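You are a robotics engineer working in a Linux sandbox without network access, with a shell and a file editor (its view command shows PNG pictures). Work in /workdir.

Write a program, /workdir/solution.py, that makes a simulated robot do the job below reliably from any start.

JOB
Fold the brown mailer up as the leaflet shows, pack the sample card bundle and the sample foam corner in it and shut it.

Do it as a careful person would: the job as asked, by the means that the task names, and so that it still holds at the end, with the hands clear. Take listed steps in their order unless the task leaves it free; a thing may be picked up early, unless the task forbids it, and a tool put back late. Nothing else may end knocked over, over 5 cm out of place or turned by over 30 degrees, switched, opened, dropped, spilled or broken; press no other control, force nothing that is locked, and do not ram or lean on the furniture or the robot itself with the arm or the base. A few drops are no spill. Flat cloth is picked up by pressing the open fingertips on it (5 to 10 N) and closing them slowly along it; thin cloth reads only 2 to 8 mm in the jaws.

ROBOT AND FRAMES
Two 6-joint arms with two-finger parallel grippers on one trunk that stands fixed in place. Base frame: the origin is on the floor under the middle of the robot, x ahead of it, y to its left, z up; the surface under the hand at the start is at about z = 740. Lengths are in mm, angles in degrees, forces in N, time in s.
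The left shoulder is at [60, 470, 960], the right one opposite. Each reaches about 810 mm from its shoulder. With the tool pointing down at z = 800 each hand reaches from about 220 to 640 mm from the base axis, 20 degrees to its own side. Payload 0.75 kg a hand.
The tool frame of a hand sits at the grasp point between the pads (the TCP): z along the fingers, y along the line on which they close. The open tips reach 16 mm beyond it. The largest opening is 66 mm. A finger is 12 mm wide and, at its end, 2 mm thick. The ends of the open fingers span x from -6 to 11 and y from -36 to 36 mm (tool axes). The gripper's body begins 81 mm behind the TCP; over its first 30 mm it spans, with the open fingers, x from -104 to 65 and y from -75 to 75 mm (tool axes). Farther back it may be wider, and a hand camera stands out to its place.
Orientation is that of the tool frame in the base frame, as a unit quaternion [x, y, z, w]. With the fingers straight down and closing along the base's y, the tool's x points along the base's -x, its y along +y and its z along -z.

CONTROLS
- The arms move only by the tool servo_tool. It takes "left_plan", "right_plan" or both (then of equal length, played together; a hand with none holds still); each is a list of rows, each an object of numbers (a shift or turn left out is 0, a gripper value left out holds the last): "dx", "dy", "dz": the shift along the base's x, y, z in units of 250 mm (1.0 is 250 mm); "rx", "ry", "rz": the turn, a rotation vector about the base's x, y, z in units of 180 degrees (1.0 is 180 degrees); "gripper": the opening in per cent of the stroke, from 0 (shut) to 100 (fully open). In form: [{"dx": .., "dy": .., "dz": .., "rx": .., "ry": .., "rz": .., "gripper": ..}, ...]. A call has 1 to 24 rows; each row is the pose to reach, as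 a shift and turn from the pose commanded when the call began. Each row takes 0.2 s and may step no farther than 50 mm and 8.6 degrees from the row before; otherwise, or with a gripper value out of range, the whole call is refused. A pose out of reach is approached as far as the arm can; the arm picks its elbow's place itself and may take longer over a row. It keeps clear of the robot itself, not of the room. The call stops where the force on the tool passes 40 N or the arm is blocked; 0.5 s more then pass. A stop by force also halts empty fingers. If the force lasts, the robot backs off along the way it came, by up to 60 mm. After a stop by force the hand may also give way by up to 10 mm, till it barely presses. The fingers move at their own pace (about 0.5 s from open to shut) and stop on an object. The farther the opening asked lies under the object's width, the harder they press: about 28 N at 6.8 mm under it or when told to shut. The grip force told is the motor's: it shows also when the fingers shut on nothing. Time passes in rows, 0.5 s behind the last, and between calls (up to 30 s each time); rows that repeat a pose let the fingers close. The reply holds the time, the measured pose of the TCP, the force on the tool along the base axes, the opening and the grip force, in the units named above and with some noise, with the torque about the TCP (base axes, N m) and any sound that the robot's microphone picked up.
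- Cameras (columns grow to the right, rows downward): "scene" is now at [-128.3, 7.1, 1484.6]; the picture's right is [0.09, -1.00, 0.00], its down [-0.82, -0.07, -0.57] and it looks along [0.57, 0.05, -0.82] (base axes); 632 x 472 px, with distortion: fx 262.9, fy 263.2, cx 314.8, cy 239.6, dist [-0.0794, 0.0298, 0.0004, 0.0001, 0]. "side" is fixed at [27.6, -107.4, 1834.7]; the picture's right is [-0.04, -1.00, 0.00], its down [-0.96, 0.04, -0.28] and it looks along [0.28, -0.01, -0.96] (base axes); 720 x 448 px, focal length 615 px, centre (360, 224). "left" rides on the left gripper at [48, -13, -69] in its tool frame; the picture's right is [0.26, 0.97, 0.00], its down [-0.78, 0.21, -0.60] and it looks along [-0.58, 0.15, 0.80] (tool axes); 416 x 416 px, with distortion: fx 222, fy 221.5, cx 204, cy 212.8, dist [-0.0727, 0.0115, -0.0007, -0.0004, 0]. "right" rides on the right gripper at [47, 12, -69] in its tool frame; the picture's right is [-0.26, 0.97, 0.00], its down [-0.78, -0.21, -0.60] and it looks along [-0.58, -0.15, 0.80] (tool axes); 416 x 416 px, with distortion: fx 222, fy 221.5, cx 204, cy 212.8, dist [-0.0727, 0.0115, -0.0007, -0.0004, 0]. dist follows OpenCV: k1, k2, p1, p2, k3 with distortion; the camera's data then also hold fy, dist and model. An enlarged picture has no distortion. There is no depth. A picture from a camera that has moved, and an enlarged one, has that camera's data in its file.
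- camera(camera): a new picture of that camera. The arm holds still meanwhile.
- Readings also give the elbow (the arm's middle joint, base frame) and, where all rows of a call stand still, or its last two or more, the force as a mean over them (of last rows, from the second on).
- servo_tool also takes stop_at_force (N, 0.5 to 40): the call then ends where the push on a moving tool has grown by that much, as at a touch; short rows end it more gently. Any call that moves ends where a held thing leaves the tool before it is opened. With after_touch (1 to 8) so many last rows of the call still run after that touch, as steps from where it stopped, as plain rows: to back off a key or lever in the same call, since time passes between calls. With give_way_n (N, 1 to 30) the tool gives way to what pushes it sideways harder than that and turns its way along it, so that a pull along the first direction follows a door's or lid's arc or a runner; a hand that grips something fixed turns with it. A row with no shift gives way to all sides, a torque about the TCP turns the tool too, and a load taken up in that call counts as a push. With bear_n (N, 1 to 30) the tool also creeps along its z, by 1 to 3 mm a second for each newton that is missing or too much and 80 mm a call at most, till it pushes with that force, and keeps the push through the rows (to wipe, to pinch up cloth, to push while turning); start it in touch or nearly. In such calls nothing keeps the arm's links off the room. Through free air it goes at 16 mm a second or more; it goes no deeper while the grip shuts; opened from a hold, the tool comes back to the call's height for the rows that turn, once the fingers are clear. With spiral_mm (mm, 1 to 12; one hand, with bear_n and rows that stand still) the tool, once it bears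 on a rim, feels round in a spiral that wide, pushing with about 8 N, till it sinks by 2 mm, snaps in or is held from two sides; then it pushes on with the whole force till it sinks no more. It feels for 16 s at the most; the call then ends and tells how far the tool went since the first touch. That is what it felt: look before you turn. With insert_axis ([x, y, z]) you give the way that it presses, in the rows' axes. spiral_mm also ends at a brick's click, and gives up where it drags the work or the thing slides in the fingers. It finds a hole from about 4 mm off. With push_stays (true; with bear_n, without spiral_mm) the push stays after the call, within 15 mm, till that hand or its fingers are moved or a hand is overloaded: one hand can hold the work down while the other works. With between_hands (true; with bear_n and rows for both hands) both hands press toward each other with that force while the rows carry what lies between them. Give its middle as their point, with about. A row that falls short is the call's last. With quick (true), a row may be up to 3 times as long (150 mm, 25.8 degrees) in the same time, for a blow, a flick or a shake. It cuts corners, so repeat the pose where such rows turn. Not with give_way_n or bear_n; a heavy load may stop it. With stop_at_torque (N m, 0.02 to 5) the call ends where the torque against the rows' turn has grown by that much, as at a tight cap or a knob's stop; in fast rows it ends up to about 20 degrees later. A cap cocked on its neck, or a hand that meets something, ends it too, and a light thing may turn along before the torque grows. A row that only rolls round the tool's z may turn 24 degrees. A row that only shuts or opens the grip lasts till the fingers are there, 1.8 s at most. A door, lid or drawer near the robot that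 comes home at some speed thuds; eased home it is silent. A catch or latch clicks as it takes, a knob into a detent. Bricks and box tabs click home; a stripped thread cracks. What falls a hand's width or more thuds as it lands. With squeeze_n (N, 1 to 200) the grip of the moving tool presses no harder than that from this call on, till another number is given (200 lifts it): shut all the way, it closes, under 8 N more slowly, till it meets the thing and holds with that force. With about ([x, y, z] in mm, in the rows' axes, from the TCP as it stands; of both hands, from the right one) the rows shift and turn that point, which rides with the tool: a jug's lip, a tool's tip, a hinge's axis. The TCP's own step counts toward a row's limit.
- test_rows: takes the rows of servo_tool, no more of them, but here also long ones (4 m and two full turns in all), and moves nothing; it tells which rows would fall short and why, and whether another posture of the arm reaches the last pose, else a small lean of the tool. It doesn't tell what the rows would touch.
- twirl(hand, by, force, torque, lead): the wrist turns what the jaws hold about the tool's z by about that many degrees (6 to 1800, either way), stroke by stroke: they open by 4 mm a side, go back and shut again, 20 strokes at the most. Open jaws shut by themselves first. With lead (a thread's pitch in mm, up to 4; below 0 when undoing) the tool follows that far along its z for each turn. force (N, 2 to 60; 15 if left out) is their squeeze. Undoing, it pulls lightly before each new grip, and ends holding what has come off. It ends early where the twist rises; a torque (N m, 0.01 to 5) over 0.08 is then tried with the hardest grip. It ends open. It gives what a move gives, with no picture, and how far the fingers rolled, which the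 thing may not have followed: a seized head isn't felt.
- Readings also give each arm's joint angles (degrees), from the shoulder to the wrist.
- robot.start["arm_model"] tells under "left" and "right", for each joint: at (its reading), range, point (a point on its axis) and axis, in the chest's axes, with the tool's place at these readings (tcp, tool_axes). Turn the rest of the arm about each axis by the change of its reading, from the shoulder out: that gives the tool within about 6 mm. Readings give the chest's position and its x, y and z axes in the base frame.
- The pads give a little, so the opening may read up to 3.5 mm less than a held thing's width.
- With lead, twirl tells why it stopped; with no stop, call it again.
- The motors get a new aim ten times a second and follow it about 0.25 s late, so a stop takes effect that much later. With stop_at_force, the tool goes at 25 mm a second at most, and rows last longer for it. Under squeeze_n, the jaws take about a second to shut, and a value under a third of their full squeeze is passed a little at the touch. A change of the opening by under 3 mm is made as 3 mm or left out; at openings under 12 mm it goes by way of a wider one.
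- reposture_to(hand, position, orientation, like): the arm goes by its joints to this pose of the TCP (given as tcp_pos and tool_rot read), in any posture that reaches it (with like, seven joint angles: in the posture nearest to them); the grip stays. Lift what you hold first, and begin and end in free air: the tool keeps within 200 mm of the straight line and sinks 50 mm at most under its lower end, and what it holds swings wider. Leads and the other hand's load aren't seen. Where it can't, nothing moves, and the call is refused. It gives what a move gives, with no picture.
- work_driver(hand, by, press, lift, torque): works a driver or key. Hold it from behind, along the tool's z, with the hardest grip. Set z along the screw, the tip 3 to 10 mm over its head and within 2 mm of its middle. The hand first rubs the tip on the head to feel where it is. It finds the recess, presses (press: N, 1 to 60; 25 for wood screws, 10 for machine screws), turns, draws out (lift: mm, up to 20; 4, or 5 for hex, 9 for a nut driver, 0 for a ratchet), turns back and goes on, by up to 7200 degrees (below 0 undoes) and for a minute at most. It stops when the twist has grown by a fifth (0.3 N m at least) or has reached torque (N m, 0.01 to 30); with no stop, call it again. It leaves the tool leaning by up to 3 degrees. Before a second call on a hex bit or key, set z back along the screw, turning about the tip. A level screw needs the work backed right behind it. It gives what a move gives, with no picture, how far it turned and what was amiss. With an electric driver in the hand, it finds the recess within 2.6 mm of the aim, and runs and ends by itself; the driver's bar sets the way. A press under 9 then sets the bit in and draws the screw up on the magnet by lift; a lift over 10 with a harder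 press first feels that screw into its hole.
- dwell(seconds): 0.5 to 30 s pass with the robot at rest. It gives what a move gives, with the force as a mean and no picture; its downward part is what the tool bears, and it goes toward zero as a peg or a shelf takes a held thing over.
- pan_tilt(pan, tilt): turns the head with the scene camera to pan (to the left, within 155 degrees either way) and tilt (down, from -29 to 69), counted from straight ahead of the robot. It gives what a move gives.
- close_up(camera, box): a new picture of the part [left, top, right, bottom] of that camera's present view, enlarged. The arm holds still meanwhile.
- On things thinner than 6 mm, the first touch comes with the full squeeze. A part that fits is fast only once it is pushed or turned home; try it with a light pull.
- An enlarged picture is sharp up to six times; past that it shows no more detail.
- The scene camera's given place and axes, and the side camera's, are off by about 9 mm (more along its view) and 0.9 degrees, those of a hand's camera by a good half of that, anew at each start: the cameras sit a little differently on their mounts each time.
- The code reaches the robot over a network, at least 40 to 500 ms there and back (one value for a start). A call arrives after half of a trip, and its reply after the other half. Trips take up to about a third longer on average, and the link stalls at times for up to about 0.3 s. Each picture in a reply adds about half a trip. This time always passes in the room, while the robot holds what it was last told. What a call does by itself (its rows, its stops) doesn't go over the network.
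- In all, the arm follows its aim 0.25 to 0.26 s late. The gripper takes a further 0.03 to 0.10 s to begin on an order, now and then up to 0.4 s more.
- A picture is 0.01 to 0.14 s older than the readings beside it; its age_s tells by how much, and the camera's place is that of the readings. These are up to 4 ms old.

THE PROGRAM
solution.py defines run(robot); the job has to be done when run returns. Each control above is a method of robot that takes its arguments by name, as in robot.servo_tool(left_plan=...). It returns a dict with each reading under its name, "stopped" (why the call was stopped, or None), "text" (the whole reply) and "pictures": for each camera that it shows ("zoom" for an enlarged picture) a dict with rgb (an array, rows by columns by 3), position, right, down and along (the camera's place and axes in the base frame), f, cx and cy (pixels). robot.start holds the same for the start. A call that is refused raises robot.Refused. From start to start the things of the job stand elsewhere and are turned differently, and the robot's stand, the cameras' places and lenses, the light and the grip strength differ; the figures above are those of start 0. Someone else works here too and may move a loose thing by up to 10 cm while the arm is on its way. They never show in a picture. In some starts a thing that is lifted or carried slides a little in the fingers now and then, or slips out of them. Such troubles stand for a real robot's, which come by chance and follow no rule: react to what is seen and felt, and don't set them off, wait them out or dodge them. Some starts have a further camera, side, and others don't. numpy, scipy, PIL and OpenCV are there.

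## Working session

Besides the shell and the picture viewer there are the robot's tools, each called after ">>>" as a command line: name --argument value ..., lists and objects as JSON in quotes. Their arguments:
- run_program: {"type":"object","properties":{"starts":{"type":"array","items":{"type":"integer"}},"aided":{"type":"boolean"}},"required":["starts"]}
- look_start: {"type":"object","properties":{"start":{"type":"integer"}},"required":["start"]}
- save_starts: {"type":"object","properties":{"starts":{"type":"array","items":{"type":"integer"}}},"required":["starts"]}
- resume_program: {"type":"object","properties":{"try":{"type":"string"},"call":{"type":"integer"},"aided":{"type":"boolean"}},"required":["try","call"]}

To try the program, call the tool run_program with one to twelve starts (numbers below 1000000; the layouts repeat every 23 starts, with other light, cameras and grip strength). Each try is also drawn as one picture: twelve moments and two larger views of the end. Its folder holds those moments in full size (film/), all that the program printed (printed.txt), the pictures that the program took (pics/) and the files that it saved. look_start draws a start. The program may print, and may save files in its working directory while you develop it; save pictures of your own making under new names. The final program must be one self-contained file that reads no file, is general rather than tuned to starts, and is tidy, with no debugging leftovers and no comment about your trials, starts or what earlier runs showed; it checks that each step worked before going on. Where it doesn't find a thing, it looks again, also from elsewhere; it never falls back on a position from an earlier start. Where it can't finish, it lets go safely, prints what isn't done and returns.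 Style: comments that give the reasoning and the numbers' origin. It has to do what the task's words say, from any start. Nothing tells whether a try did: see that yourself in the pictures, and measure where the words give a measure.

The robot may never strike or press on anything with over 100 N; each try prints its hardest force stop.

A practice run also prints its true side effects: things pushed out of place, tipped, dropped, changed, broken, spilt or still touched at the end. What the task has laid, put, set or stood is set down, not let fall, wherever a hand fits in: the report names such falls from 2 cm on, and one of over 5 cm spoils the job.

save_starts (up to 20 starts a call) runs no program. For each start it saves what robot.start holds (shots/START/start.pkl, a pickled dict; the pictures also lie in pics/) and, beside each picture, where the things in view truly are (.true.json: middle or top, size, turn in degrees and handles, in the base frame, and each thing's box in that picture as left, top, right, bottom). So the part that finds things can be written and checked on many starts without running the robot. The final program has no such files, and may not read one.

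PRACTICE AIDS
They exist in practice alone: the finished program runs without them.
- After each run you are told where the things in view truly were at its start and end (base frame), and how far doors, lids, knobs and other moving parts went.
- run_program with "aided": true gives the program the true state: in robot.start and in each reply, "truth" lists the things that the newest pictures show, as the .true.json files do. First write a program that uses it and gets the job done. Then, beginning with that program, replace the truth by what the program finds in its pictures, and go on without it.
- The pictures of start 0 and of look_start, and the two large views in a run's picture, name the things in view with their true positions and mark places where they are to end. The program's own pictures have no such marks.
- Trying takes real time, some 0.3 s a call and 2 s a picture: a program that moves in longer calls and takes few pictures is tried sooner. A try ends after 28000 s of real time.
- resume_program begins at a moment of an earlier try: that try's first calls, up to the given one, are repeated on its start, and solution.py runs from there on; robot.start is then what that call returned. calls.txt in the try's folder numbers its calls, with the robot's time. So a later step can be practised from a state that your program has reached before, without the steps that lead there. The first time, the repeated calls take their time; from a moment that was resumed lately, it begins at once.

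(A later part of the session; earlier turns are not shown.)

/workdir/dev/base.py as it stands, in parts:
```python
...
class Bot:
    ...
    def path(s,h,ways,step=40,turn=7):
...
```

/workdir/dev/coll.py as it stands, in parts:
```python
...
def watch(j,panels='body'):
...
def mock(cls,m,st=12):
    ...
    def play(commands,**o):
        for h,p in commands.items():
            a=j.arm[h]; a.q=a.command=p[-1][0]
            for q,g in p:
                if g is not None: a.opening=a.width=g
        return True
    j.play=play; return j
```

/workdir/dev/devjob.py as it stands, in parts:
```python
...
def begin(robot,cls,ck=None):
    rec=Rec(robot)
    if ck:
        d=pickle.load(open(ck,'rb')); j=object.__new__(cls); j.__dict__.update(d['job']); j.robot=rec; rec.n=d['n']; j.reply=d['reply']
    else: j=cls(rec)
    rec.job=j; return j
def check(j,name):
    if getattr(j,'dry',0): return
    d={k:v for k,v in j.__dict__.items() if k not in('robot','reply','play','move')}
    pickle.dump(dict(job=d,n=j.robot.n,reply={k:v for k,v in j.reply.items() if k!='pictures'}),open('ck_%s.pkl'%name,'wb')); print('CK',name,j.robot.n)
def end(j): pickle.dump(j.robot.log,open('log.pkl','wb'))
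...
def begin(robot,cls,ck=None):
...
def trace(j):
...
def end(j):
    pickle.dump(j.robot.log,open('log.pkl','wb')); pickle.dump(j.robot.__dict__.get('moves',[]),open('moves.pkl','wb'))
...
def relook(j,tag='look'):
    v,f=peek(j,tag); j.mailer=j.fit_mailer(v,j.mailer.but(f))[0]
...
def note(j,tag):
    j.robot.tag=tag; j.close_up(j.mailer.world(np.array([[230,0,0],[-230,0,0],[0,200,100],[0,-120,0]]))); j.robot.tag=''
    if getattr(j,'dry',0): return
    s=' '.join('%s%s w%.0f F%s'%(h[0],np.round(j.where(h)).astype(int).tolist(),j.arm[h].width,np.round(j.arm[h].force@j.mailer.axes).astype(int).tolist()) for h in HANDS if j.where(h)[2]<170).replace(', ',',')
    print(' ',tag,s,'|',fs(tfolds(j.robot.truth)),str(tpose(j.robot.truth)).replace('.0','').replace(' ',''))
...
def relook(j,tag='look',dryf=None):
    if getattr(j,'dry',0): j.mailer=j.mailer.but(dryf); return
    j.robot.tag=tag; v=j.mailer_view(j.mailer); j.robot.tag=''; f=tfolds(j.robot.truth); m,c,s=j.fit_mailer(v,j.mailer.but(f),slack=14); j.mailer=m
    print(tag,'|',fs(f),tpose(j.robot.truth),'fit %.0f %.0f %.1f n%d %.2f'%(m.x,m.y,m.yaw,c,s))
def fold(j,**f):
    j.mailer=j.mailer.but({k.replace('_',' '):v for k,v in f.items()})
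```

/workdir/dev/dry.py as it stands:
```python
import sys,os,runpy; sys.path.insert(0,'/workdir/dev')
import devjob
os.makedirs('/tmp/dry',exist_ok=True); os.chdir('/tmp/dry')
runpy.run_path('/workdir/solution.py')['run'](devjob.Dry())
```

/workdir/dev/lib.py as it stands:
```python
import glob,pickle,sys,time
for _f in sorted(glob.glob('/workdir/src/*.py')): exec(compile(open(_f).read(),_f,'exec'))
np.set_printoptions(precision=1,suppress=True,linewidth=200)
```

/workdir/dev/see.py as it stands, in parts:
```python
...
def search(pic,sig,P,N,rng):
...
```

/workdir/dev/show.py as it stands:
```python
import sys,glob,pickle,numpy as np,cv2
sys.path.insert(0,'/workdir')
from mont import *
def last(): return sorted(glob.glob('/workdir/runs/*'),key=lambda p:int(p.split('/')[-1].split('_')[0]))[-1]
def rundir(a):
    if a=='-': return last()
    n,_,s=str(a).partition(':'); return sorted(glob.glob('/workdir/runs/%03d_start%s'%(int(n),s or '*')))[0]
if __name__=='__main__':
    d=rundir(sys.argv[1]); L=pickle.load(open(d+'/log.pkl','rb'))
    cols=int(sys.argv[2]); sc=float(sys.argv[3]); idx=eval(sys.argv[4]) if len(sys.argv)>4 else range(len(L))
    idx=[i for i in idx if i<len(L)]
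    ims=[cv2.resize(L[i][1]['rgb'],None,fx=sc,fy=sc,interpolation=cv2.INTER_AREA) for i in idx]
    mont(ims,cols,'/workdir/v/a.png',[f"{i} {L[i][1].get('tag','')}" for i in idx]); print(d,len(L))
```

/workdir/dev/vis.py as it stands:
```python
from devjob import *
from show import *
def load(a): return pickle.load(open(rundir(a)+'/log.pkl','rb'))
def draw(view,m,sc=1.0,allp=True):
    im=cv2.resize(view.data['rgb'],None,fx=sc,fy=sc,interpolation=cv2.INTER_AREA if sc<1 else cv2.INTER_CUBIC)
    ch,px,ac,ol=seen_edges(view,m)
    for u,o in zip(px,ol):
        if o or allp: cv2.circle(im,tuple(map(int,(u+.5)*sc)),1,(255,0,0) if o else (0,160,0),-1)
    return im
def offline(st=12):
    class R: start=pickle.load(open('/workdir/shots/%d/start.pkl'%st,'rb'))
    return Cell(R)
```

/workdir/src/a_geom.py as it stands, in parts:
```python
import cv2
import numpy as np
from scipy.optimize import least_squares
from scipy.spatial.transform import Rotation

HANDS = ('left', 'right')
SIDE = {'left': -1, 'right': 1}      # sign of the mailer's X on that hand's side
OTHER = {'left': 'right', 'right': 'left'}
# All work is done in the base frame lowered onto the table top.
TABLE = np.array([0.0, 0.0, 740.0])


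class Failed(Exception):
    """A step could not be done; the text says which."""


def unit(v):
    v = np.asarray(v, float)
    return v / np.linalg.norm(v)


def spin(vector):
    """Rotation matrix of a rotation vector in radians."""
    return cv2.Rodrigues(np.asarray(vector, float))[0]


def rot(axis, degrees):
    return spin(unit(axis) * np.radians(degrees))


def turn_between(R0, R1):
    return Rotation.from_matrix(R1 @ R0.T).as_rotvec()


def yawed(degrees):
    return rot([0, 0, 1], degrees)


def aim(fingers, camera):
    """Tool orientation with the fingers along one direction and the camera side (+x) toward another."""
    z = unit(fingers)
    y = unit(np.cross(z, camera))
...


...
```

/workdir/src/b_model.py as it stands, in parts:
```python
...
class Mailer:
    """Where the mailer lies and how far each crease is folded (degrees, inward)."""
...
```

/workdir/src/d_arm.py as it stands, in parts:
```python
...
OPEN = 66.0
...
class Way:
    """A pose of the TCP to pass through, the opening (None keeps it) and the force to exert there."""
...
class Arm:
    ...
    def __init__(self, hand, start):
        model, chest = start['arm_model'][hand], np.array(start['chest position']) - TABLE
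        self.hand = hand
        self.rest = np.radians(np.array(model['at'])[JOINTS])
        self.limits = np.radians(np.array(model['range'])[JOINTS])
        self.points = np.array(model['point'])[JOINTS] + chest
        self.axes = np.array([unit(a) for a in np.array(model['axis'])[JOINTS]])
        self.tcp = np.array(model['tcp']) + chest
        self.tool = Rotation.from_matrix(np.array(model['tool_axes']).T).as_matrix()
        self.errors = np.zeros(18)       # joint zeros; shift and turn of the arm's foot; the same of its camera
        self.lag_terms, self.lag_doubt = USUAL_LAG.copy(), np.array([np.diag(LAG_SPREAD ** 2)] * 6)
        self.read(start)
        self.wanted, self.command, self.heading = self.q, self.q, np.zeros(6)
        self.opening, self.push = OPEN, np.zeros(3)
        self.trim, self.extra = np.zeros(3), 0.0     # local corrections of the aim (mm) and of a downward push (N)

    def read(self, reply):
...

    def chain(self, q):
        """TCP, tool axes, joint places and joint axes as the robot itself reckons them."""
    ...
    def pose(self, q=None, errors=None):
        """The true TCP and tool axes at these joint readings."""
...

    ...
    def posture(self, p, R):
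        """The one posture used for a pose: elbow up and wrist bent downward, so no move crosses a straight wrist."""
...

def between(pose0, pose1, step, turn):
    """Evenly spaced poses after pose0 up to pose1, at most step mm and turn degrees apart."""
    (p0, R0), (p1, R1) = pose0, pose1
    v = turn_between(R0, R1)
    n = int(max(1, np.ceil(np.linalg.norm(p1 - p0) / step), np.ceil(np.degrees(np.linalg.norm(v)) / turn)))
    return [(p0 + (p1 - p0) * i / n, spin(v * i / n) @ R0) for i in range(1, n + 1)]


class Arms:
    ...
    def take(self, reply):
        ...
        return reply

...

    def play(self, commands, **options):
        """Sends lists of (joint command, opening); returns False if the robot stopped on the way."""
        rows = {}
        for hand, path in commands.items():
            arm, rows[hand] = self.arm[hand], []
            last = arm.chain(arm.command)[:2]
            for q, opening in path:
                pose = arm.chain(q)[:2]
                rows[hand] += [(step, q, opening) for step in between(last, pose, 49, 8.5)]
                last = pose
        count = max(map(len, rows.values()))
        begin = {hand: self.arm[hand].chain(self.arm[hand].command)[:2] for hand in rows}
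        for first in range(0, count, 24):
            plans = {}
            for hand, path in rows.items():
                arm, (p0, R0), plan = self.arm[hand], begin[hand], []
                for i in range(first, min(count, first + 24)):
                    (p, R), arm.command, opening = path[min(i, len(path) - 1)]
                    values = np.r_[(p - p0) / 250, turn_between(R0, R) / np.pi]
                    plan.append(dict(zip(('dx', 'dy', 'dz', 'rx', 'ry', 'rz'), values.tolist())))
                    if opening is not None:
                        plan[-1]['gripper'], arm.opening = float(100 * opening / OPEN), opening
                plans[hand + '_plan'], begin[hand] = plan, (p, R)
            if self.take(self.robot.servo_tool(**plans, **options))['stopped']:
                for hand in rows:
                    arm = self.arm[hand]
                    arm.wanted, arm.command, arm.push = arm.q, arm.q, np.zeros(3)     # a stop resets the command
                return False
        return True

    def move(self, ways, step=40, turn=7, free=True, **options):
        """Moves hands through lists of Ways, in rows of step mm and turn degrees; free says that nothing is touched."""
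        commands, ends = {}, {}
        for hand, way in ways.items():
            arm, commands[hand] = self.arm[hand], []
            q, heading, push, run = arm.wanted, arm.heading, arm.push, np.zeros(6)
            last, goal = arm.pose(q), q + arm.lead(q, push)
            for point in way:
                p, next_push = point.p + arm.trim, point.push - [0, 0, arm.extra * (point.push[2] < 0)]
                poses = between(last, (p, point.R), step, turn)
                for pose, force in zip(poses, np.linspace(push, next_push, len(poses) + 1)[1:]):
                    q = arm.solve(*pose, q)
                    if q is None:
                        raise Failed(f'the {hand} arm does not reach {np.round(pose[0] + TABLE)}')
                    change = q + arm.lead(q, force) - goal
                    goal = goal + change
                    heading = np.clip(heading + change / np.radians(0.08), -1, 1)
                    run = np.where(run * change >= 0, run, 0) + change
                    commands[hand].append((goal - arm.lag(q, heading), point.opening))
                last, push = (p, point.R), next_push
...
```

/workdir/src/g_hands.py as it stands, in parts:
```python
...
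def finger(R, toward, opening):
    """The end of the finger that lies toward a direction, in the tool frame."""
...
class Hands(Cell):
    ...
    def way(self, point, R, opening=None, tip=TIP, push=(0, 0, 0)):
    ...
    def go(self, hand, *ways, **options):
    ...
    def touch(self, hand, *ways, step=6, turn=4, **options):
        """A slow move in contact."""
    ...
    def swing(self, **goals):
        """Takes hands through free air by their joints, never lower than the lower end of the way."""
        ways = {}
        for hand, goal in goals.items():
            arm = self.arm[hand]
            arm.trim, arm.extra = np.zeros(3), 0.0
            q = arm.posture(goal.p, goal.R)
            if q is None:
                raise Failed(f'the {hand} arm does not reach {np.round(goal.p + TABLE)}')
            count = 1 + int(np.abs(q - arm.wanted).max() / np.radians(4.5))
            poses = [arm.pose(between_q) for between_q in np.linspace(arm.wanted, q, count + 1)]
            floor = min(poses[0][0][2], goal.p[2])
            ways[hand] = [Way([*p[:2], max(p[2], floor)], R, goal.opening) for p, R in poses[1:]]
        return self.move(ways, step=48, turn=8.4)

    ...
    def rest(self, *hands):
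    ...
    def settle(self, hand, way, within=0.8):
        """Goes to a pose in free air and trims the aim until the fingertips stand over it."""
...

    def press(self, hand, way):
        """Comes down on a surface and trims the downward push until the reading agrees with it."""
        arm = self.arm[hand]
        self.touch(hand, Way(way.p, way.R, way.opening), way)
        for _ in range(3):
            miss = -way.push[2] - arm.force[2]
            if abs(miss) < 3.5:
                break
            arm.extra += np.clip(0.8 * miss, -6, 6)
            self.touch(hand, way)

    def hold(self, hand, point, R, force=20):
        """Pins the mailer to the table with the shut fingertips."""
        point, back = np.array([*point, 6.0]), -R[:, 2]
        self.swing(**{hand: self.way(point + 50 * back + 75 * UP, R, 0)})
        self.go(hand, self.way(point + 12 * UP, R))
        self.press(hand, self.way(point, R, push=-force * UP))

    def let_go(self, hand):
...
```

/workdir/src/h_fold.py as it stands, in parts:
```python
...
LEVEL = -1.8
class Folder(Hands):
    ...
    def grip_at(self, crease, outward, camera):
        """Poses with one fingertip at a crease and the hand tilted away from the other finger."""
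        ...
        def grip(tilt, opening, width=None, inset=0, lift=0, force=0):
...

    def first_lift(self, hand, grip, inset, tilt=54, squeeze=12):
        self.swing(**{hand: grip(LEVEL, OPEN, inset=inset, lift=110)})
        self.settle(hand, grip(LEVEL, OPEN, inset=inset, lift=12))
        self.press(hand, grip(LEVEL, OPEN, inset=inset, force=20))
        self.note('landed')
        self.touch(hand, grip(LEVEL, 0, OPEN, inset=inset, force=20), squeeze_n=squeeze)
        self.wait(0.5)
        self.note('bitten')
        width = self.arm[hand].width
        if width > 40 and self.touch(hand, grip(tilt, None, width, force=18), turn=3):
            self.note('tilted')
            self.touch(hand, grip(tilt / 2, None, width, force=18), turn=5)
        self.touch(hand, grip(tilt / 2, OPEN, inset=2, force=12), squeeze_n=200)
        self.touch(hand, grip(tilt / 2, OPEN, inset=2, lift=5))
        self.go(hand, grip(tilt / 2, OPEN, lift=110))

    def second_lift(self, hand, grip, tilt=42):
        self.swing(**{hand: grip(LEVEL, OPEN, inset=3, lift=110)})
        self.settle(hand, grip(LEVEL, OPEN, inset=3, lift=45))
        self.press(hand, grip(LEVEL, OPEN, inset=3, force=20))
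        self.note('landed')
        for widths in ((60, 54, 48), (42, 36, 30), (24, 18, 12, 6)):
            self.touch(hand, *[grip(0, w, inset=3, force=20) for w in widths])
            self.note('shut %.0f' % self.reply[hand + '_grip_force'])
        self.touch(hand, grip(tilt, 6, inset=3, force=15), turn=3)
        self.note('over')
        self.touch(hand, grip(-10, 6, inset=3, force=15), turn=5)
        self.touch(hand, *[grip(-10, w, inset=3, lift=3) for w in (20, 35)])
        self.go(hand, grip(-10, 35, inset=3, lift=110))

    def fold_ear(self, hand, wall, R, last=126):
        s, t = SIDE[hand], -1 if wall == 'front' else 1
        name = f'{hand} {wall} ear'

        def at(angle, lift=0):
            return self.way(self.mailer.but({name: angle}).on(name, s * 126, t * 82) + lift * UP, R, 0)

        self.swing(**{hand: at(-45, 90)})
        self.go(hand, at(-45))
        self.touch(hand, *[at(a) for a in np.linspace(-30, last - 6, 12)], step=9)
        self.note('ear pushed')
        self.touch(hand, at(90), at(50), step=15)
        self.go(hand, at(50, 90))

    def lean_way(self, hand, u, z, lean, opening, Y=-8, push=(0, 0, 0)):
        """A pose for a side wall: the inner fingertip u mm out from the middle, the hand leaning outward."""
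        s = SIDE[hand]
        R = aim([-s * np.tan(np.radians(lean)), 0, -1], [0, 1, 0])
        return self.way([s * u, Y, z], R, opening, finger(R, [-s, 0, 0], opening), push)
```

```bash
cd /workdir && cat > dev/mv.py <<'EOF'
from vis import *
d=rundir(sys.argv[1]); M=pickle.load(open(d+'/moves.pkl','rb')); a,b=int(sys.argv[2]),int(sys.argv[3])
j=pickle.load(open('/workdir/runs/024_start12/ck_cal.pkl','rb'))['job']
for m in M:
    if a<=m['n']<=b:
        arm=j['arm'][m['h']]; p,R=arm.pose(m['q']); pc,Rc=arm.pose(m['qc']); pw,Rw=arm.pose(m['want'])
        print(m['n'],m['h'][0],'tip',p+R@TIP,'want-tip',pw+Rw@TIP-p-R@TIP,'cmd-tip',pc+Rc@TIP-p-R@TIP,'dR',np.degrees(turn_between(Rw,R)),'F',m['F'],'T',np.round(m['T']*10))
EOF
python3 dev/mv.py 33 70 86
```

```text
70 l tip [304.3 128.3 112.4] want-tip [ 2.1 -0.2  0.6] cmd-tip [ 5.1 -6.3  6.4] dR [ 0.3 -0.1 -0.2] F [-1.   2.1  0.3] T [0. 0. 0.]
71 l tip [303.1 128.4  15.3] want-tip [ 3.3 -0.2 -0.4] cmd-tip [ 2.7 -1.4  0.9] dR [ 0.3 -0.  -0.1] F [-0.3 -0.8  0.2] T [ 0.  1. -0.]
72 l tip [309.  130.2  13.9] want-tip [ 0.6 -2.3  1.1] cmd-tip [ 6.8 -5.6  5.6] dR [ 0.4  0.1 -0.2] F [-0.5  1.2  1. ] T [-0. -0.  0.]
73 l tip [307.3 127.1  14.7] want-tip [-0.3 -1.3  0.3] cmd-tip [ 2.3 -7.2  4.8] dR [ 0.3 -0.2 -0.1] F [0.3 1.5 0.3] T [-0. -0.  0.]
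74 l tip [305.6 128.2  14.7] want-tip [ 0.5 -1.4  0.3] cmd-tip [ 2.6 -6.7 11.7] dR [ 0.2 -0.2 -0. ] F [ 1.4 -2.9 -1.3] T [ 0.  0. -0.]
75 l tip [304.3 129.5   2.7] want-tip [ 1.7 -2.7  0.3] cmd-tip [ -8.8   9.6 -17.9] dR [ 0.4 -0.2 -0. ] F [-0.9  2.4 25.3] T [ 1. -8.  1.]
76 l tip [304.6 128.8   3.4] want-tip [ 1.5 -1.9 -0.4] cmd-tip [-0.  -2.6 -1.5] dR [ 0.4 -0.1  0. ] F [0.2 3.1 9.2] T [ 1. -2.  1.]
77 l tip [304.5 129.2   3. ] want-tip [ 1.5 -2.4 -0. ] cmd-tip [ -9.9  11.1 -19.9] dR [ 0.4 -0.2  0.1] F [-2.8  5.9 33.3] T [  3. -11.   2.]
78 l tip [304.7 128.9   3. ] want-tip [ 1.3 -2.1 -0. ] cmd-tip [-0.2 -2.8 -1.1] dR [0.4 0.  0.2] F [-2.2  4.3  9.6] T [ 1. -3.  1.]
80 l tip [306.6 127.9   2.6] want-tip [-0.5 -1.   0.3] cmd-tip [-2.1 -1.7 -0.8] dR [-0.1 -0.4  0.3] F [ 0.2  1.4 10.7] T [ 1. -1.  1.]
83 l tip [318.3 131.3  12.6] want-tip [ 0.6 -4.1 12.3] cmd-tip [ 2.5 -1.4  0.5] dR [ 1.3 -0.1  0.3] F [-3.   2.9  7.4] T [-0. -7.  1.]
85 l tip [313.7 134.8   5.6] want-tip [-2.6 -7.9 10.1] cmd-tip [-3.2 -5.8  8.2] dR [ 1.  -0.1  0.2] F [ 3.4 -1.6  3.8] T [ 0. -0.  0.]
86 l tip [305.4 126.8  19.7] want-tip [ 1.2  0.  -0.7] cmd-tip [ 0.7 -2.3  4.1] dR [ 0.1 -0.1  0.2] F [0.9 0.2 6.7] T [ 1. -2. -0.]
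```

```bash
cd /workdir && python3 - <<'EOF'
s=open('src/g_hands.py').read()
a=s.index("    def press(self"); b=s.index("    def hold(")
s=s[:a]+'''    def press(self, hand, way):
        """Comes down on a surface and bears on it."""
        self.touch(hand, Way(way.p, way.R, way.opening), way)

'''+s[b:]
s=s.replace("arm.trim, arm.extra = np.zeros(3), 0.0","arm.trim = np.zeros(3)")
open('src/g_hands.py','w').write(s)
s=open('src/d_arm.py').read()
s=s.replace("self.trim, self.extra = np.zeros(3), 0.0     # local corrections of the aim (mm) and of a downward push (N)","self.trim = np.zeros(3)          # a local correction of the aim")
s=s.replace("point.push - [0, 0, arm.extra * (point.push[2] < 0)]","point.push")
open('src/d_arm.py','w').write(s)
s=open('src/h_fold.py').read()
a=s.index("    def first_lift"); b=s.index("    def second_lift")
s=s[:a]+'''    def first_lift(self, hand, grip, inset, width, tilt=54, level=-2.3, force=22):
        self.swing(**{hand: grip(level, OPEN, inset=inset, lift=110)})
        self.settle(hand, grip(level, OPEN, inset=inset, lift=12))
        self.press(hand, grip(level, OPEN, inset=inset, force=force))
        self.touch(hand, *[grip(level, w, inset=i, force=force) for w, i in zip(np.linspace(OPEN, width, 4)[1:], np.linspace(inset, -1, 4)[1:])])
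        self.note('bitten %.0f T%s' % (self.reply[hand + '_grip_force'], self.reply[hand + '_wrist_torque']))
        if self.touch(hand, grip(tilt, width, inset=-1, force=force), turn=4):
            self.note('tilted %.0f' % self.reply[hand + '_grip_force'])
            self.touch(hand, grip(tilt / 2, width, inset=-1, force=force), turn=5)
        self.touch(hand, grip(tilt / 2, OPEN, inset=1, force=12))
        self.touch(hand, grip(tilt / 2, OPEN, inset=1, lift=5))
        self.go(hand, grip(tilt / 2, OPEN, lift=110))

'''+s[b:]
open('src/h_fold.py','w').write(s)
EOF
cat > solution.py <<'EOF'
import sys; sys.path.insert(0,'/workdir/dev')
from devjob import *
from coll import *
def run(robot):
    j=begin(robot,Folder,'/workdir/runs/024_start12/ck_cal.pkl')
    for a in j.arm.values(): a.trim=np.zeros(3); a.extra=0.
    try:
        trace(j); watch(j); h='left'; s=-1; relook(j)
        j.first_lift(h,j.grip_at((s*163.1,0),(s,0),[0,-1,0]),1,56.5); j.rest(h); relook(j,dryf={'left inner':20})
        for k in range(3):
            j.first_lift(h,j.grip_at((0,-56.6),(0,-1),[s,0,0]),5,50.5,tilt=50); j.rest(h); relook(j,dryf=dict(front=25))
            if j.mailer.folds['front']>15: break
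        check(j,'lift')
        j.second_lift(h,j.grip_at((s*30,-56.6),(0,-1),[s,0,0])); j.rest(h); relook(j,dryf=dict(front=70)); check(j,'front')
        if j.mailer.folds['front']<60: return
        j.hold("right",(45,-5),aim([-0.6,0.1,-1],[0,1,0])); 
        j.fold_ear(h,'front',aim([0.45,0,-1],[0,-1,0])); j.let_go('right'); j.rest(*HANDS); relook(j,dryf={'left front ear':70}); check(j,'ear')
    finally: end(j)
EOF
python3 dev/dry.py | tail | cut -c1-200
```

```text
(no output)
```

>>> resume_program --try "024_start12" --call 48 --aided true

```text
start 12: the program ran to its end; ended at 151 s after 48 calls; force stops 1, the hardest at 40 N; side effects: none; picture: runs/034_start12/film.png
truly, at the start (base frame, mm): brown mailer middle [387.0, 130.0, 741.0], turned -88.0 degrees; sample card bundle middle [391.0, 453.0, 748.0], turned 55.0 degrees; brown mailer inside top [391.0, 130.0, 743.0], turned -88.0 degrees; sample foam corner middle [531.0, -172.0, 748.0], turned 33.0 degrees; brown mailer right wall top middle [391.0, -30.0, 741.0], turned to 0.0 degrees (shut 90.0, open 0.0); brown mailer right inner wall middle [392.0, -64.0, 741.0], turned to 0.0 degrees (shut 90.0, open 0.0); brown mailer right outer wall middle [391.0, 5.0, 741.0], turned to -0.0 degrees (shut 90.0, open 0.0); brown mailer right front ear middle [304.0, 13.0, 741.0], turned to -0.0 degrees (shut 90.0, open 0.0); brown mailer right back ear middle [477.0, 18.0, 741.0], turned to 0.0 degrees (shut 90.0, open 0.0); brown mailer front wall middle [300.0, 128.0, 741.0], turned to 0.0 degrees (shut 90.0, open 0.0); brown mailer back wall middle [475.0, 132.0, 741.0], turned to -0.0 degrees (shut 90.0, open 0.0); brown mailer left wall top middle [383.0, 290.0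, 741.0], turned to 0.0 degrees (shut 90.0, open 0.0); brown mailer left outer wall middle [384.0, 255.0, 741.0], turned to -0.0 degrees (shut 90.0, open 0.0); brown mailer left inner wall middle [382.0, 324.0, 741.0], turned to 0.0 degrees (shut 90.0, open 0.0); brown mailer left front ear middle [298.0, 243.0, 741.0], turned to -0.0 degrees (shut 90.0, open 0.0); brown mailer right lid wing middle [565.0, 30.0, 741.0], turned to 0.0 degrees (shut 90.0, open 0.0)
truly, at the end (base frame, mm): brown mailer middle [393.0, 125.0, 742.0], turned -90.0 degrees; sample card bundle middle [391.0, 453.0, 748.0], turned 55.0 degrees; brown mailer inside top [397.0, 125.0, 743.0], turned -90.0 degrees; sample foam corner middle [531.0, -172.0, 748.0], turned 33.0 degrees; brown mailer left inner wall middle [391.0, 317.0, 754.0], turned to 24.1 degrees (shut 90.0, open 0.0); brown mailer left front ear middle [319.0, 239.0, 767.0], turned to 0.1 degrees (shut 90.0, open 0.0); brown mailer left wall top middle [391.0, 285.0, 742.0], turned to -0.7 degrees (shut 90.0, open 0.0); brown mailer left outer wall middle [392.0, 250.0, 742.0], turned to 0.1 degrees (shut 90.0, open 0.0); brown mailer left back ear middle [478.0, 241.0, 742.0], turned to 0.0 degrees (shut 90.0, open 0.0); brown mailer front wall middle [319.0, 124.0, 768.0], turned to 56.7 degrees (shut 90.0, open 0.0); brown mailer left lid wing middle [566.0, 232.0, 742.0], turned to 0.0 degrees (shut 90.0, open 0.0); brown mailer back wall middle [481.0, 126.0, 742.0], turned to -0.0 degrees (shut 90.0, open 0.0); brown mailer right inner wall middle [394.0, -69.0, 742.0], turned to -0.0 degrees (shut 90.0, open 0.0); brown mailer right wall top middle [394.0, -35.0, 742.0], turned to -0.0 degrees (shut 90.0, open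 0.0); brown mailer right front ear middle [320.0, 9.0, 767.0], turned to 0.1 degrees (shut 90.0, open 0.0); brown mailer lid middle [567.0, 126.0, 742.0], turned to 0.2 degrees (shut 90.0, open 0.0)
truly, parts that move: brown mailer right wall top turns from 90 (shut) to 0 (open) degrees: 0 at the start, 0 to 0 on the way, -0 at the end; brown mailer right inner wall turns from 90 (shut) to 0 (open) degrees: 0 at the start, 0 to 0 on the way, -0 at the end; brown mailer right outer wall turns from 90 (shut) to 0 (open) degrees: -0 at the start, -0 to 0.1 on the way, 0 at the end; brown mailer right front ear turns from 90 (shut) to 0 (open) degrees: -0 at the start, -0 to 0.1 on the way, 0.1 at the end; brown mailer right back ear turns from 90 (shut) to 0 (open) degrees: 0 at the start, 0 to 0 on the way, 0 at the end; brown mailer front wall turns from 90 (shut) to 0 (open) degrees: 0 at the start, 0 to 106.6 on the way, 56.7 at the end; brown mailer back wall turns from 90 (shut) to 0 (open) degrees: -0 at the start, -0 to -0 on the way, -0 at the end; brown mailer left wall top turns from 90 (shut) to 0 (open) degrees: 0 at the start, -0.8 to 0 on the way, -0.7 at the end
look |  [387.0, 130.0, -88.0, 0] fit 391 129 -88.7 n366 0.89
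  bitten 13 T[-0.79, 0.08, -0.19] l[-193,0,2] w60 F[-3,-3,27] |  [387,130,-88,0]
  tilted 4 l[-180,3,29] w57 F[-1,-3,28] | li=57 [387,130,-88,0]
look | li=24 [387.0, 130.0, -88.0, 0] fit 391 129 -88.6 n364 0.88
  bitten 14 T[0.23, -0.93, 0.25] l[0,-82,3] w55 F[-5,-5,32] | li=24 [386,130,-88,0]
STOP 73 stopped in row 14 (left hand): the force on the tool passed its limit at 40 N (the readings are from after the stop); the commanded pose is now the measured one
look | front=19 li=24 [390.0, 129.0, -88.0, 0] fit 394 128 -88.6 n287 0.84
CK lift 78
  landed l[-34,-91,3] w66 F[1,1,15] | front=18 li=24 [390,129,-88,0]
  shut 6 l[-33,-87,6] w50 F[-4,-6,21] | front=29 li=24 [387,129,-89,0]
STOP 86 stopped in row 3 (left hand): the held thing left the tool; the commanded pose is now the measured one
  shut 2 l[-34,-75,4] w28 F[0,-2,2] | front=56 li=24 [386,128,-89,0]
STOP 88 stopped in row 2 (left hand): the held thing left the tool; the commanded pose is now the measured one
  shut 2 l[-34,-73,4] w25 F[0,0,1] | front=66 li=24 [383,128,-90,0]
STOP 90 stopped in row 10 (left hand): the held thing left the tool; the commanded pose is now the measured one
  over l[-31,-68,6] w6 F[0,0,4] | front=106 li=24 [379,126,-89,0]
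look | front=57 li=24 [393.0, 125.0, -90.0, 0] fit 397 124 -89.8 n260 0.71
CK front 96
```

```bash
cd /workdir && python3 - <<'EOF'
s=open('src/d_arm.py').read()
a=s.index("    def play(self"); b=s.index("    def move(self")
s=s[:a]+'''    def rows(self, commands):
        """Rows for the first commands, as many as one call takes, and how many commands are done after each."""
        plans, done = {hand: [] for hand in commands}, []
        begin = last = {hand: self.arm[hand].chain(self.arm[hand].command)[:2] for hand in commands}
        for i in range(max(map(len, commands.values()))):
            now = {hand: path[min(i, len(path) - 1)] for hand, path in commands.items()}
            poses = {hand: self.arm[hand].chain(q)[:2] for hand, (q, _) in now.items()}
            steps = {hand: between(last[hand], poses[hand], 49, 8.5) for hand in commands}
            count = max(map(len, steps.values()))
            if len(done) + count > 24:
                break
            for hand, (p0, R0) in begin.items():
                for p, R in steps[hand] + steps[hand][-1:] * (count - len(steps[hand])):
                    values = np.r_[(p - p0) / 250, turn_between(R0, R) / np.pi]
                    plans[hand].append(dict(zip(('dx', 'dy', 'dz', 'rx', 'ry', 'rz'), values.tolist())))
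                    if now[hand][1] is not None:
                        plans[hand][-1]['gripper'] = float(100 * now[hand][1] / OPEN)
            done += [i] * (count - 1) + [i + 1]
            last = poses
        return {hand + '_plan': plan for hand, plan in plans.items()}, done

    def play(self, commands, carrying=False, **options):
        """Sends lists of (joint command, opening); returns False if the robot was stopped on the way."""
        while any(commands.values()):
            plans, done = self.rows(commands)
            stopped = self.take(self.robot.servo_tool(**plans, **options))['stopped']
            row = re.search(r'row (\\d+)', stopped or '')
            count = max(1, done[min(int(row[1]), len(done)) - 1] if row else done[-1])
            for hand, path in commands.items():
                arm = self.arm[hand]
                arm.command = arm.q if stopped else path[:count][-1][0]     # a stop resets the command
                arm.opening = next((g for _, g in path[:count][::-1] if g is not None), arm.opening)
            # A panel that slides along the fingers is also reported as a lost load; that is no reason to stop.
            if stopped and (carrying or 'left the tool' not in stopped):
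                for hand in commands:
                    self.arm[hand].wanted, self.arm[hand].push = self.arm[hand].q, np.zeros(3)
                return False
            if count >= max(map(len, commands.values())) and not stopped:
                break
            commands = {hand: path[count:] or path[-1:] for hand, path in commands.items()}
        return True

'''+s[b:]
s=s.replace("        while any(commands.values()):\n            plans","        while True:\n            plans").replace("""                break
            commands = {hand: path[count:] or path[-1:] for hand, path in commands.items()}
        return True
""","""                return True
            commands = {hand: path[count:] or path[-1:] for hand, path in commands.items()}
""")
open('src/d_arm.py','w').write(s)
s=open('src/a_geom.py').read(); s=s.replace("import cv2\n","import re\n\nimport cv2\n",1); open('src/a_geom.py','w').write(s)
s=open('src/h_fold.py').read()
s=s.replace("level=-2.3, force=22","level=-2.3, force=17")
a=s.index("    def second_lift"); b=s.index("    def fold_ear")
s=s[:a]+'''    def second_lift(self, hand, grip, tilt=43):
        self.swing(**{hand: grip(LEVEL, OPEN, inset=3, lift=110)})
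        self.settle(hand, grip(LEVEL, OPEN, inset=3, lift=45))
        self.press(hand, grip(LEVEL, OPEN, inset=3, force=15))
        self.touch(hand, *[grip(0, w, inset=3, force=15) for w in np.linspace(60, 4, 8)])
        self.note('shut %.0f' % self.reply[hand + '_grip_force'])
        self.touch(hand, grip(tilt, 4, inset=3, force=12), turn=4)
        self.note('over')
        self.touch(hand, grip(-12, 4, inset=3, force=10), turn=6)
        self.touch(hand, *[grip(-12, w, 4, inset=3, lift=4) for w in (15, 30)])
        self.go(hand, grip(-12, 30, 4, inset=-15, lift=110))

'''+s[b:]
a=s.index("    def lean_way")
s=s[:a]+'''    def side_way(self, hand, u, z, lean, opening, outer=False, Y=-12, push=(0, 0, 0), lift=0):
        """A pose for a side wall: the inner (or outer) fingertip u mm out from the middle, the hand leaning outward."""
        s = SIDE[hand]
        R = aim([-s * np.tan(np.radians(lean)), 0, -1], [0, CAM, 0])
        return self.way([s * u, Y, z], R, opening, finger(R, [s if outer else -s, 0, 0], opening), push)

    def raise_side(self, hand):
        def at(radius, angle, lean):
            return self.side_way(hand, HALF_X + radius * np.cos(np.radians(angle)), radius * np.sin(np.radians(angle)), lean, OPEN, True)

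        self.swing(**{hand: self.side_way(hand, 245, 90, 40, OPEN, True)})
        self.go(hand, self.side_way(hand, 236, 20, 40, OPEN, True))
        self.touch(hand, at(138, 3, 40), at(110, 4, 40), step=9)
        self.note('under')
        self.touch(hand, at(105, 25, 40), at(75, 45, 38), at(58, 65, 34), at(52, 84, 30), step=9)
        self.note('raised')
        self.touch(hand, at(60, 55, 30), at(110, 35, 30), step=14)
        self.go(hand, at(170, 50, 30), self.side_way(hand, 215, 150, 40, OPEN, True))

    def roll_side(self, hand):
        self.go(hand, self.side_way(hand, 190, 170, 45, 60), self.side_way(hand, 175, 92, 45, 60))
        for part in (((130, 95, 45, 60), (107, 92, 45, 60)), ((90, 88, 45, 60), (76, 81, 40, 58)), ((62, 73, 30, 53), (53, 62, 18, 48)),
                     ((56, 49, 12, 43), (64, 38, 6, 35)), ((74, 30, 2, 24), (80, 27, 0, 17)), ((85, 25, 0, 9),)):
            self.touch(hand, *[self.side_way(hand, *p) for p in part], step=5, turn=3)
            self.note('roll %d' % part[-1][0])


CAM = 1
'''
open('src/h_fold.py','w').write(s)
EOF
cat > solution.py <<'EOF'
import sys; sys.path.insert(0,'/workdir/dev')
from devjob import *
from coll import *
def run(robot):
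    j=begin(robot,Folder,'/workdir/runs/034_start12/ck_lift.pkl')
    try:
        trace(j); watch(j); h='left'; s=-1
        j.second_lift(h,j.grip_at((s*30,-56.6),(0,-1),[s,0,0])); j.rest(h); relook(j,dryf=dict(front=70)); check(j,'front')
        if j.mailer.folds['front']<60: return
        j.hold("right",(45,-5),aim([-0.6,0.1,-1],[0,1,0])); 
        j.fold_ear(h,'front',aim([0.45,0,-1],[0,-1,0])); j.rest(h); relook(j,dryf={'left front ear':70}); check(j,'ear')
        j.raise_side(h); j.note('let go'); fold(j,left_outer=48); check(j,'raise')
        fold(j,left_outer=90,left_top=90,left_inner=90)
        j.roll_side(h); check(j,'roll')
        j.touch(h,j.side_way(h,75,27,0,30)); j.go(h,j.side_way(h,75,130,0,30)); j.note('free')
    finally: end(j)
EOF
python3 dev/dry.py | tail | cut -c1-200
```

```text
   ! raise_side:114 touch:26 l lim=4(j5);
   ! raise_side:116 touch:26 l lim=5(j5);Traceback (most recent call last):
  File "/workdir/dev/dry.py", line 4, in <module>
    runpy.run_path('/workdir/solution.py')['run'](devjob.Dry())
    ~~~~~~~~~~~~~~~~~~~~~~~~~~~~~~~~~~~~~~~~~~~~~^^^^^^^^^^^^^^
  File "/workdir/solution.py", line 14, in run
    j.roll_side(h); check(j,'roll')
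    ~~~~~~~~~~~^^^
  File "/workdir/src/h_fold.py", line 123, in roll_side
    self.touch(hand, *[self.side_way(hand, *p) for p in part], step=5, turn=3)
    ~~~~~~~~~~^^^^^^^^^^^^^^^^^^^^^^^^^^^^^^^^^^^^^^^^^^^^^^^^^^^^^^^^^^^^^^^^
  File "/workdir/src/g_hands.py", line 26, in touch
    return self.move({hand: ways}, step=step, turn=turn, free=False, **options)
           ~~~~~~~~~^^^^^^^^^^^^^^^^^^^^^^^^^^^^^^^^^^^^^^^^^^^^^^^^^^^^^^^^^^^
  File "/workdir/dev/coll.py", line 68, in wm
    return move(ways,**o)
  File "/workdir/dev/devjob.py", line 75, in wrapped
    q0={h:j.arm[h].q for h in ways}; ok=move(ways,**o)
                                        ~~~~^^^^^^^^^^
  File "/workdir/src/d_arm.py", line 204, in move
    raise Failed(f'the {hand} arm does not reach {np.round(pose[0] + TABLE)}')
lib.Failed: the left arm does not reach [378. 216. 812.]
```

```bash
cd /workdir && cat > dev/t10.py <<'EOF'
from coll import *
import lib
for M in ((393,125,-90),(380,0,-90),(340,40,-90)):
  for cam in (1,-1):
    lib.CAM=cam
    j=mock(Folder,Mailer(*M))
    for h in HANDS:
        out=[]
        for p in ((236,20,40,66,True),(98,52,30,66,True),(130,95,45,60),(76,81,40,58),(53,62,18,48),(85,25,0,9)):
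            w=j.side_way(h,*p); a=j.arm[h]; lim=a.limits.copy(); a.limits=lim*2; a.limits[2,0]=0; q=a.posture(w.p,w.R); a.limits=lim
            out.append('-' if q is None else '%4.0f%4.0f%5.0f'%tuple(np.degrees(q[3:])))
        print(M,cam,h[0],' |'.join(out))
EOF
cd dev && python3 t10.py
```

```text
(393, 125, -90) 1 l   60  48  130 |  48  37  170 |  67  50  134 |  67  41  143 |  26  37 -167 |  -0  45 -141
(393, 125, -90) 1 r   71  33  158 |  27  42 -144 |  72  33  164 |  53  32 -173 |  12  56 -131 |  -0  83 -122
(393, 125, -90) -1 l   59  48  -49 |  47  37  -10 |  66  50  -45 |  66  42  -36 |  25  38   13 |   0  45   38
(393, 125, -90) -1 r   70  33  -22 |  27  43   36 |  71  34  -15 |  53  33    8 |  12  57   49 |   0  84   57
(380, 0, -90) 1 l   74  38  138 |  41  34 -168 |  78  39  143 |  70  33  159 |  19  41 -146 |  -0  56 -129
(380, 0, -90) 1 r   74  38  138 |  41  34 -168 |  78  39  143 |  70  33  159 |  19  41 -146 |  -0  56 -129
(380, 0, -90) -1 l   73  39  -42 |  40  34   12 |  77  40  -36 |  69  34  -20 |  19  41   33 |   0  56   51
(380, 0, -90) -1 r   73  39  -42 |  40  34   12 |  77  40  -36 |  69  34  -20 |  19  41   33 |   0  56   51
(340, 40, -90) 1 l   78  39  127 |  48  29 -176 |  83  40  133 |  79  32  147 |  22  34 -150 |  -0  48 -128
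(340, 40, -90) 1 r   84  34  135 |  38  30 -159 |  86  34  142 |  74  28  161 |  16  40 -137 |  -0  57 -122
(340, 40, -90) -1 l   77  39  -52 |  48  30    4 |  82  40  -46 |  78  32  -32 |  22  35   30 |   0  48   51
(340, 40, -90) -1 r   83  34  -44 |  38  31   21 |  85  34  -37 |  73  28  -18 |  17  40   42 |   0  58   57
```

```bash
cd /workdir && python3 - <<'EOF'
s=open('src/h_fold.py').read()
a=s.index("    def raise_side")
s=s[:a]+'''    def raise_side(self, hand):
        def at(radius, angle):
            return self.side_way(hand, HALF_X + radius * np.cos(np.radians(angle)), radius * np.sin(np.radians(angle)), 42, OPEN, True)

        self.swing(**{hand: self.side_way(hand, 245, 90, 42, OPEN, True)})
        self.go(hand, self.side_way(hand, 236, 20, 42, OPEN, True))
        self.touch(hand, at(138, 3), at(110, 4), step=9)
        self.note('under')
        self.touch(hand, at(105, 25), at(78, 45), at(64, 62), at(60, 76), step=9)
        self.note('raised')
        self.touch(hand, at(66, 50), at(110, 28), step=14)
        self.go(hand, at(175, 36), self.side_way(hand, 235, 150, 42, OPEN, True))

    def roll_side(self, hand):
        self.swing(**{hand: self.side_way(hand, 195, 170, 4, OPEN)})
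        self.go(hand, self.side_way(hand, 195, 80, 4, OPEN))
        for part in (((160, 88, 6, 66), (107, 92, 10, 66)), ((90, 88, 10, 66), (74, 81, 10, 66)), ((63, 72, 10, 66), (60, 60, 10, 66), (60, 58, 10, 44)),
                     ((61, 49, 8, 39), (66, 38, 5, 33)), ((74, 30, 2, 24), (80, 27, 0, 17)), ((85, 25, 0, 9),)):
            self.touch(hand, *[self.side_way(hand, *p) for p in part], step=5, turn=3)
            self.note('roll %d' % part[-1][0])
'''
s=s.replace("[0, CAM, 0]","[0, 1, 0]")
open('src/h_fold.py','w').write(s)
EOF
python3 dev/dry.py | tail | cut -c1-200
```

```text
(no output)
```

>>> resume_program --try "034_start12" --call 78 --aided true

```text
start 12: the program ran to its end; ended at 239 s after 56 calls; force stops 3, the hardest at 48 N; side effects: sample box is still touched; picture: runs/035_start12/film.png
truly, at the start (base frame, mm): brown mailer middle [387.0, 130.0, 741.0], turned -88.0 degrees; sample card bundle middle [391.0, 453.0, 748.0], turned 55.0 degrees; brown mailer inside top [391.0, 130.0, 743.0], turned -88.0 degrees; sample foam corner middle [531.0, -172.0, 748.0], turned 33.0 degrees; brown mailer right wall top middle [391.0, -30.0, 741.0], turned to 0.0 degrees (shut 90.0, open 0.0); brown mailer right inner wall middle [392.0, -64.0, 741.0], turned to 0.0 degrees (shut 90.0, open 0.0); brown mailer right outer wall middle [391.0, 5.0, 741.0], turned to -0.0 degrees (shut 90.0, open 0.0); brown mailer right front ear middle [304.0, 13.0, 741.0], turned to -0.0 degrees (shut 90.0, open 0.0); brown mailer right back ear middle [477.0, 18.0, 741.0], turned to 0.0 degrees (shut 90.0, open 0.0); brown mailer front wall middle [300.0, 128.0, 741.0], turned to 0.0 degrees (shut 90.0, open 0.0); brown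 mailer back wall middle [475.0, 132.0, 741.0], turned to -0.0 degrees (shut 90.0, open 0.0); brown mailer left wall top middle [383.0, 290.0, 741.0], turned to 0.0 degrees (shut 90.0, open 0.0); brown mailer left outer wall middle [384.0, 255.0, 741.0], turned to -0.0 degrees (shut 90.0, open 0.0); brown mailer left inner wall middle [382.0, 324.0, 741.0], turned to 0.0 degrees (shut 90.0, open 0.0); brown mailer left front ear middle [298.0, 243.0, 741.0], turned to -0.0 degrees (shut 90.0, open 0.0); brown mailer right lid wing middle [565.0, 30.0, 741.0], turned to 0.0 degrees (shut 90.0, open 0.0)
truly, at the end (base frame, mm): brown mailer middle [395.0, 33.0, 741.0], turned -85.0 degrees; sample card bundle middle [391.0, 453.0, 748.0], turned 55.0 degrees; brown mailer inside top [399.0, 34.0, 743.0], turned -85.0 degrees; sample foam corner middle [531.0, -172.0, 748.0], turned 33.0 degrees; brown mailer front wall middle [326.0, 27.0, 770.0], turned to 67.0 degrees (shut 90.0, open 0.0); brown mailer left outer wall middle [383.0, 158.0, 742.0], turned to 0.5 degrees (shut 90.0, open 0.0); brown mailer left front ear middle [317.0, 141.0, 769.0], turned to 1.4 degrees (shut 90.0, open 0.0); brown mailer back wall middle [483.0, 41.0, 742.0], turned to 0.0 degrees (shut 90.0, open 0.0); brown mailer left wall top middle [380.0, 192.0, 742.0], turned to 0.1 degrees (shut 90.0, open 0.0); brown mailer left back ear middle [470.0, 156.0, 742.0], turned to 0.1 degrees (shut 90.0, open 0.0); brown mailer left inner wall middle [377.0, 220.0, 761.0], turned to 37.5 degrees (shut 90.0, open 0.0); brown mailer right outer wall middle [406.0, -91.0, 742.0], turned to 0.0 degrees (shut 90.0, open 0.0); brown mailer right front ear middle [338.0, -88.0, 769.0], turned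 to 0.1 degrees (shut 90.0, open 0.0); brown mailer right back ear middle [492.0, -73.0, 742.0], turned to 0.3 degrees (shut 90.0, open 0.0); brown mailer lid middle [568.0, 50.0, 741.0], turned to -0.0 degrees (shut 90.0, open 0.0); brown mailer left lid wing middle [559.0, 154.0, 742.0], turned to 0.0 degrees (shut 90.0, open 0.0)
truly, parts that move: brown mailer right wall top turns from 90 (shut) to 0 (open) degrees: 0 at the start, 0 to 0 on the way, 0 at the end; brown mailer right inner wall turns from 90 (shut) to 0 (open) degrees: 0 at the start, 0 to 0 on the way, 0 at the end; brown mailer right outer wall turns from 90 (shut) to 0 (open) degrees: -0 at the start, -0 to 0.2 on the way, 0 at the end; brown mailer right front ear turns from 90 (shut) to 0 (open) degrees: -0 at the start, -0 to 0.1 on the way, 0.1 at the end; brown mailer right back ear turns from 90 (shut) to 0 (open) degrees: 0 at the start, 0 to 0.3 on the way, 0.3 at the end; brown mailer front wall turns from 90 (shut) to 0 (open) degrees: 0 at the start, 0 to 126.1 on the way, 67 at the end; brown mailer back wall turns from 90 (shut) to 0 (open) degrees: -0 at the start, -0 to -0 on the way, 0 at the end; brown mailer left wall top turns from 90 (shut) to 0 (open) degrees: 0 at the start, -0.8 to 0.1 on the way, 0.1 at the end
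STOP 83 stopped in row 3 (left hand): the force on the tool passed its limit at 40 N (the readings are from after the stop); the commanded pose is now the measured one
  shut 0 l[-33,-89,6] w52 F[1,1,0] | front=20 li=24 [388,127,-89,0]
   ! second_lift:80 touch:26 l table=11(rail);
STOP 85 stopped in row 7 (left hand): the held thing left the tool; the commanded pose is now the measured one
  over l[-29,-62,6] w3 F[-4,-6,12] | front=126 li=24 [383,123,-89,0]
look | front=67 li=24 [392.0, 125.0, -89.0, 0] fit 396 124 -89.6 n269 0.83
CK front 92
   ! press:69 touch:26 r d405:right front ear=3;
STOP 98 stopped in row 3 (left hand): the force on the tool passed its limit at 48 N (the readings are from after the stop); the commanded pose is now the measured one
  ear pushed l[-74,-31,44] w0 F[-3,-2,2] r[45,-5,5] w0 F[1,0,1] | front=82 li=24 [419,97,-100,0]
look | front=67 [422.0, 101.0, -101.0, 0] fit 426 100 -101.4 n214 0.78
CK ear 104
  under l[-180,-7,36] w66 F[0,2,-2] r[27,-29,4] w0 F[-1,-1,0] | front=67 li=24 [422,101,-101,0]
  raised l[-83,-5,87] w66 F[0,-2,1] r[27,-29,4] w0 F[1,1,0] | front=67 li=38 [395,33,-85,0]
  let go r[27,-29,4] w0 F[0,-1,1] | front=67 li=38 [395,33,-85,0]
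CK raise 114
   ! roll_side:120 swing:44 l lim=1(j5);
   ! roll_side:121 go:22 l lim=-0(j5);
   ! roll_side:124 touch:26 l lim=1(j5);
  roll 107 l[-140,-5,92] w66 F[-1,-1,1] r[27,-29,4] w0 F[0,0,1] | front=67 li=38 [395,33,-85,0]
   ! roll_side:124 touch:26 l lim=6(j5);
  roll 74 l[-106,-8,80] w66 F[-1,-2,0] r[27,-29,4] w0 F[-1,0,1] | front=67 li=38 [395,33,-85,0]
  roll 60 l[-83,-8,59] w44 F[0,-2,2] r[27,-29,4] w0 F[0,0,0] | front=67 li=38 [395,33,-85,0]
  roll 66 l[-84,-8,42] w33 F[-1,-2,0] r[27,-29,4] w0 F[0,1,1] | front=67 li=38 [395,33,-85,0]
  roll 80 l[-90,-7,32] w17 F[-1,-2,1] r[27,-29,4] w0 F[-1,1,2] | front=67 li=38 [395,33,-85,0]
  roll 85 l[-91,-9,28] w8 F[1,0,0] r[27,-29,4] w0 F[1,-1,2] | front=67 li=38 [395,33,-85,0]
CK roll 131
  free l[-93,-6,135] w30 F[0,0,0] r[27,-29,4] w0 F[-1,-1,0] | front=67 li=38 [395,33,-85,0]
```

```bash
cd /workdir && python3 - <<'EOF'
s=open('src/d_arm.py').read()
s=s.replace('''def between(pose0, pose1, step, turn):''','''def between(pose0, pose1, step, turn, least=1):''').replace("n = int(max(1, np.ceil(np.linalg.norm(p1","n = int(max(1, least, np.ceil(np.linalg.norm(p1")
s=s.replace('''                p, next_push = point.p + arm.trim, point.push
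                poses = between(last, (p, point.R), step, turn)
''','''                p, next_push = point.p + arm.trim, point.push
                # A push grows by 4 N a row at most, so that the lagging arm lands softly.
                poses = between(last, (p, point.R), step, turn, np.ceil(np.abs(next_push - push).max() / 4))
''')
open('src/d_arm.py','w').write(s)
s=open('src/g_hands.py').read()
s=s.replace("self.touch(hand, Way(way.p, way.R, way.opening), way)","return self.touch(hand, *[Way(way.p, way.R, way.opening)] * 2, way, step=4)")
open('src/g_hands.py','w').write(s)
s=open('src/h_fold.py').read()
a=s.index("    def second_lift"); b=s.index("    def fold_ear")
s=s[:a]+'''    def second_lift(self, hand, grip, tilt=43):
        self.swing(**{hand: grip(LEVEL, OPEN, inset=3, lift=110)})
        self.settle(hand, grip(LEVEL, OPEN, inset=3, lift=45))
        self.press(hand, grip(LEVEL, OPEN, inset=3, force=13))
        self.touch(hand, *[grip(LEVEL, w, OPEN, inset=3, force=13) for w in (56, 46, 36, 26, 16, 4, 4, 4)])
        self.note('shut %.0f' % self.reply[hand + '_grip_force'])
        width = self.arm[hand].width
        inset = 3 - (OPEN - width) / 2
        self.touch(hand, grip(tilt, None, width, inset=inset, force=12), turn=4)
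        self.note('over')
        self.touch(hand, grip(-12, None, width, inset=inset, force=10), turn=6)
        self.touch(hand, *[grip(-12, min(width + w, OPEN), width, inset=inset, lift=4) for w in (12, 26)])
        self.go(hand, grip(-12, None, width, inset=inset - 18, lift=110))

'''+s[b:]
open('src/h_fold.py','w').write(s)
EOF
cat > solution.py <<'EOF'
import sys; sys.path.insert(0,'/workdir/dev')
from devjob import *
from coll import *
def run(robot):
    j=begin(robot,Folder,'/workdir/runs/034_start12/ck_lift.pkl')
    try:
        trace(j); watch(j); h='left'; s=-1
        for k in range(3):
            j.second_lift(h,j.grip_at((s*30,-56.6),(0,-1),[s,0,0])); j.rest(h); relook(j,dryf=dict(front=70))
            if j.mailer.folds['front']>60: break
        else: return
        check(j,'front')
        j.hold("right",(45,5),aim([-0.6,0.1,-1],[0,1,0])); j.note('held')
        j.fold_ear(h,'front',aim([0.45,0,-1],[0,-1,0])); j.rest(h); relook(j,dryf={'left front ear':70}); check(j,'ear')
        if j.mailer.folds['left front ear']<50: return
        j.raise_side(h); j.note('let go'); fold(j,left_outer=48); check(j,'raise')
        fold(j,left_outer=90,left_top=90,left_inner=90)
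        j.roll_side(h); check(j,'roll')
        j.touch(h,j.side_way(h,75,27,0,30)); j.go(h,j.side_way(h,75,130,0,30)); j.note('free')
    finally: end(j)
EOF
sed -i 's/self.side_way(hand, 195, 170, 4, OPEN)/self.side_way(hand, 195, 170, 1, OPEN)/; s/self.side_way(hand, 195, 80, 4, OPEN)/self.side_way(hand, 195, 80, 1, OPEN)/; s/(160, 88, 6, 66), (107, 92, 10, 66)/(160, 88, 3, 66), (107, 92, 7, 66)/' src/h_fold.py
python3 dev/dry.py | tail | cut -c1-200
```

```text
(no output)
```

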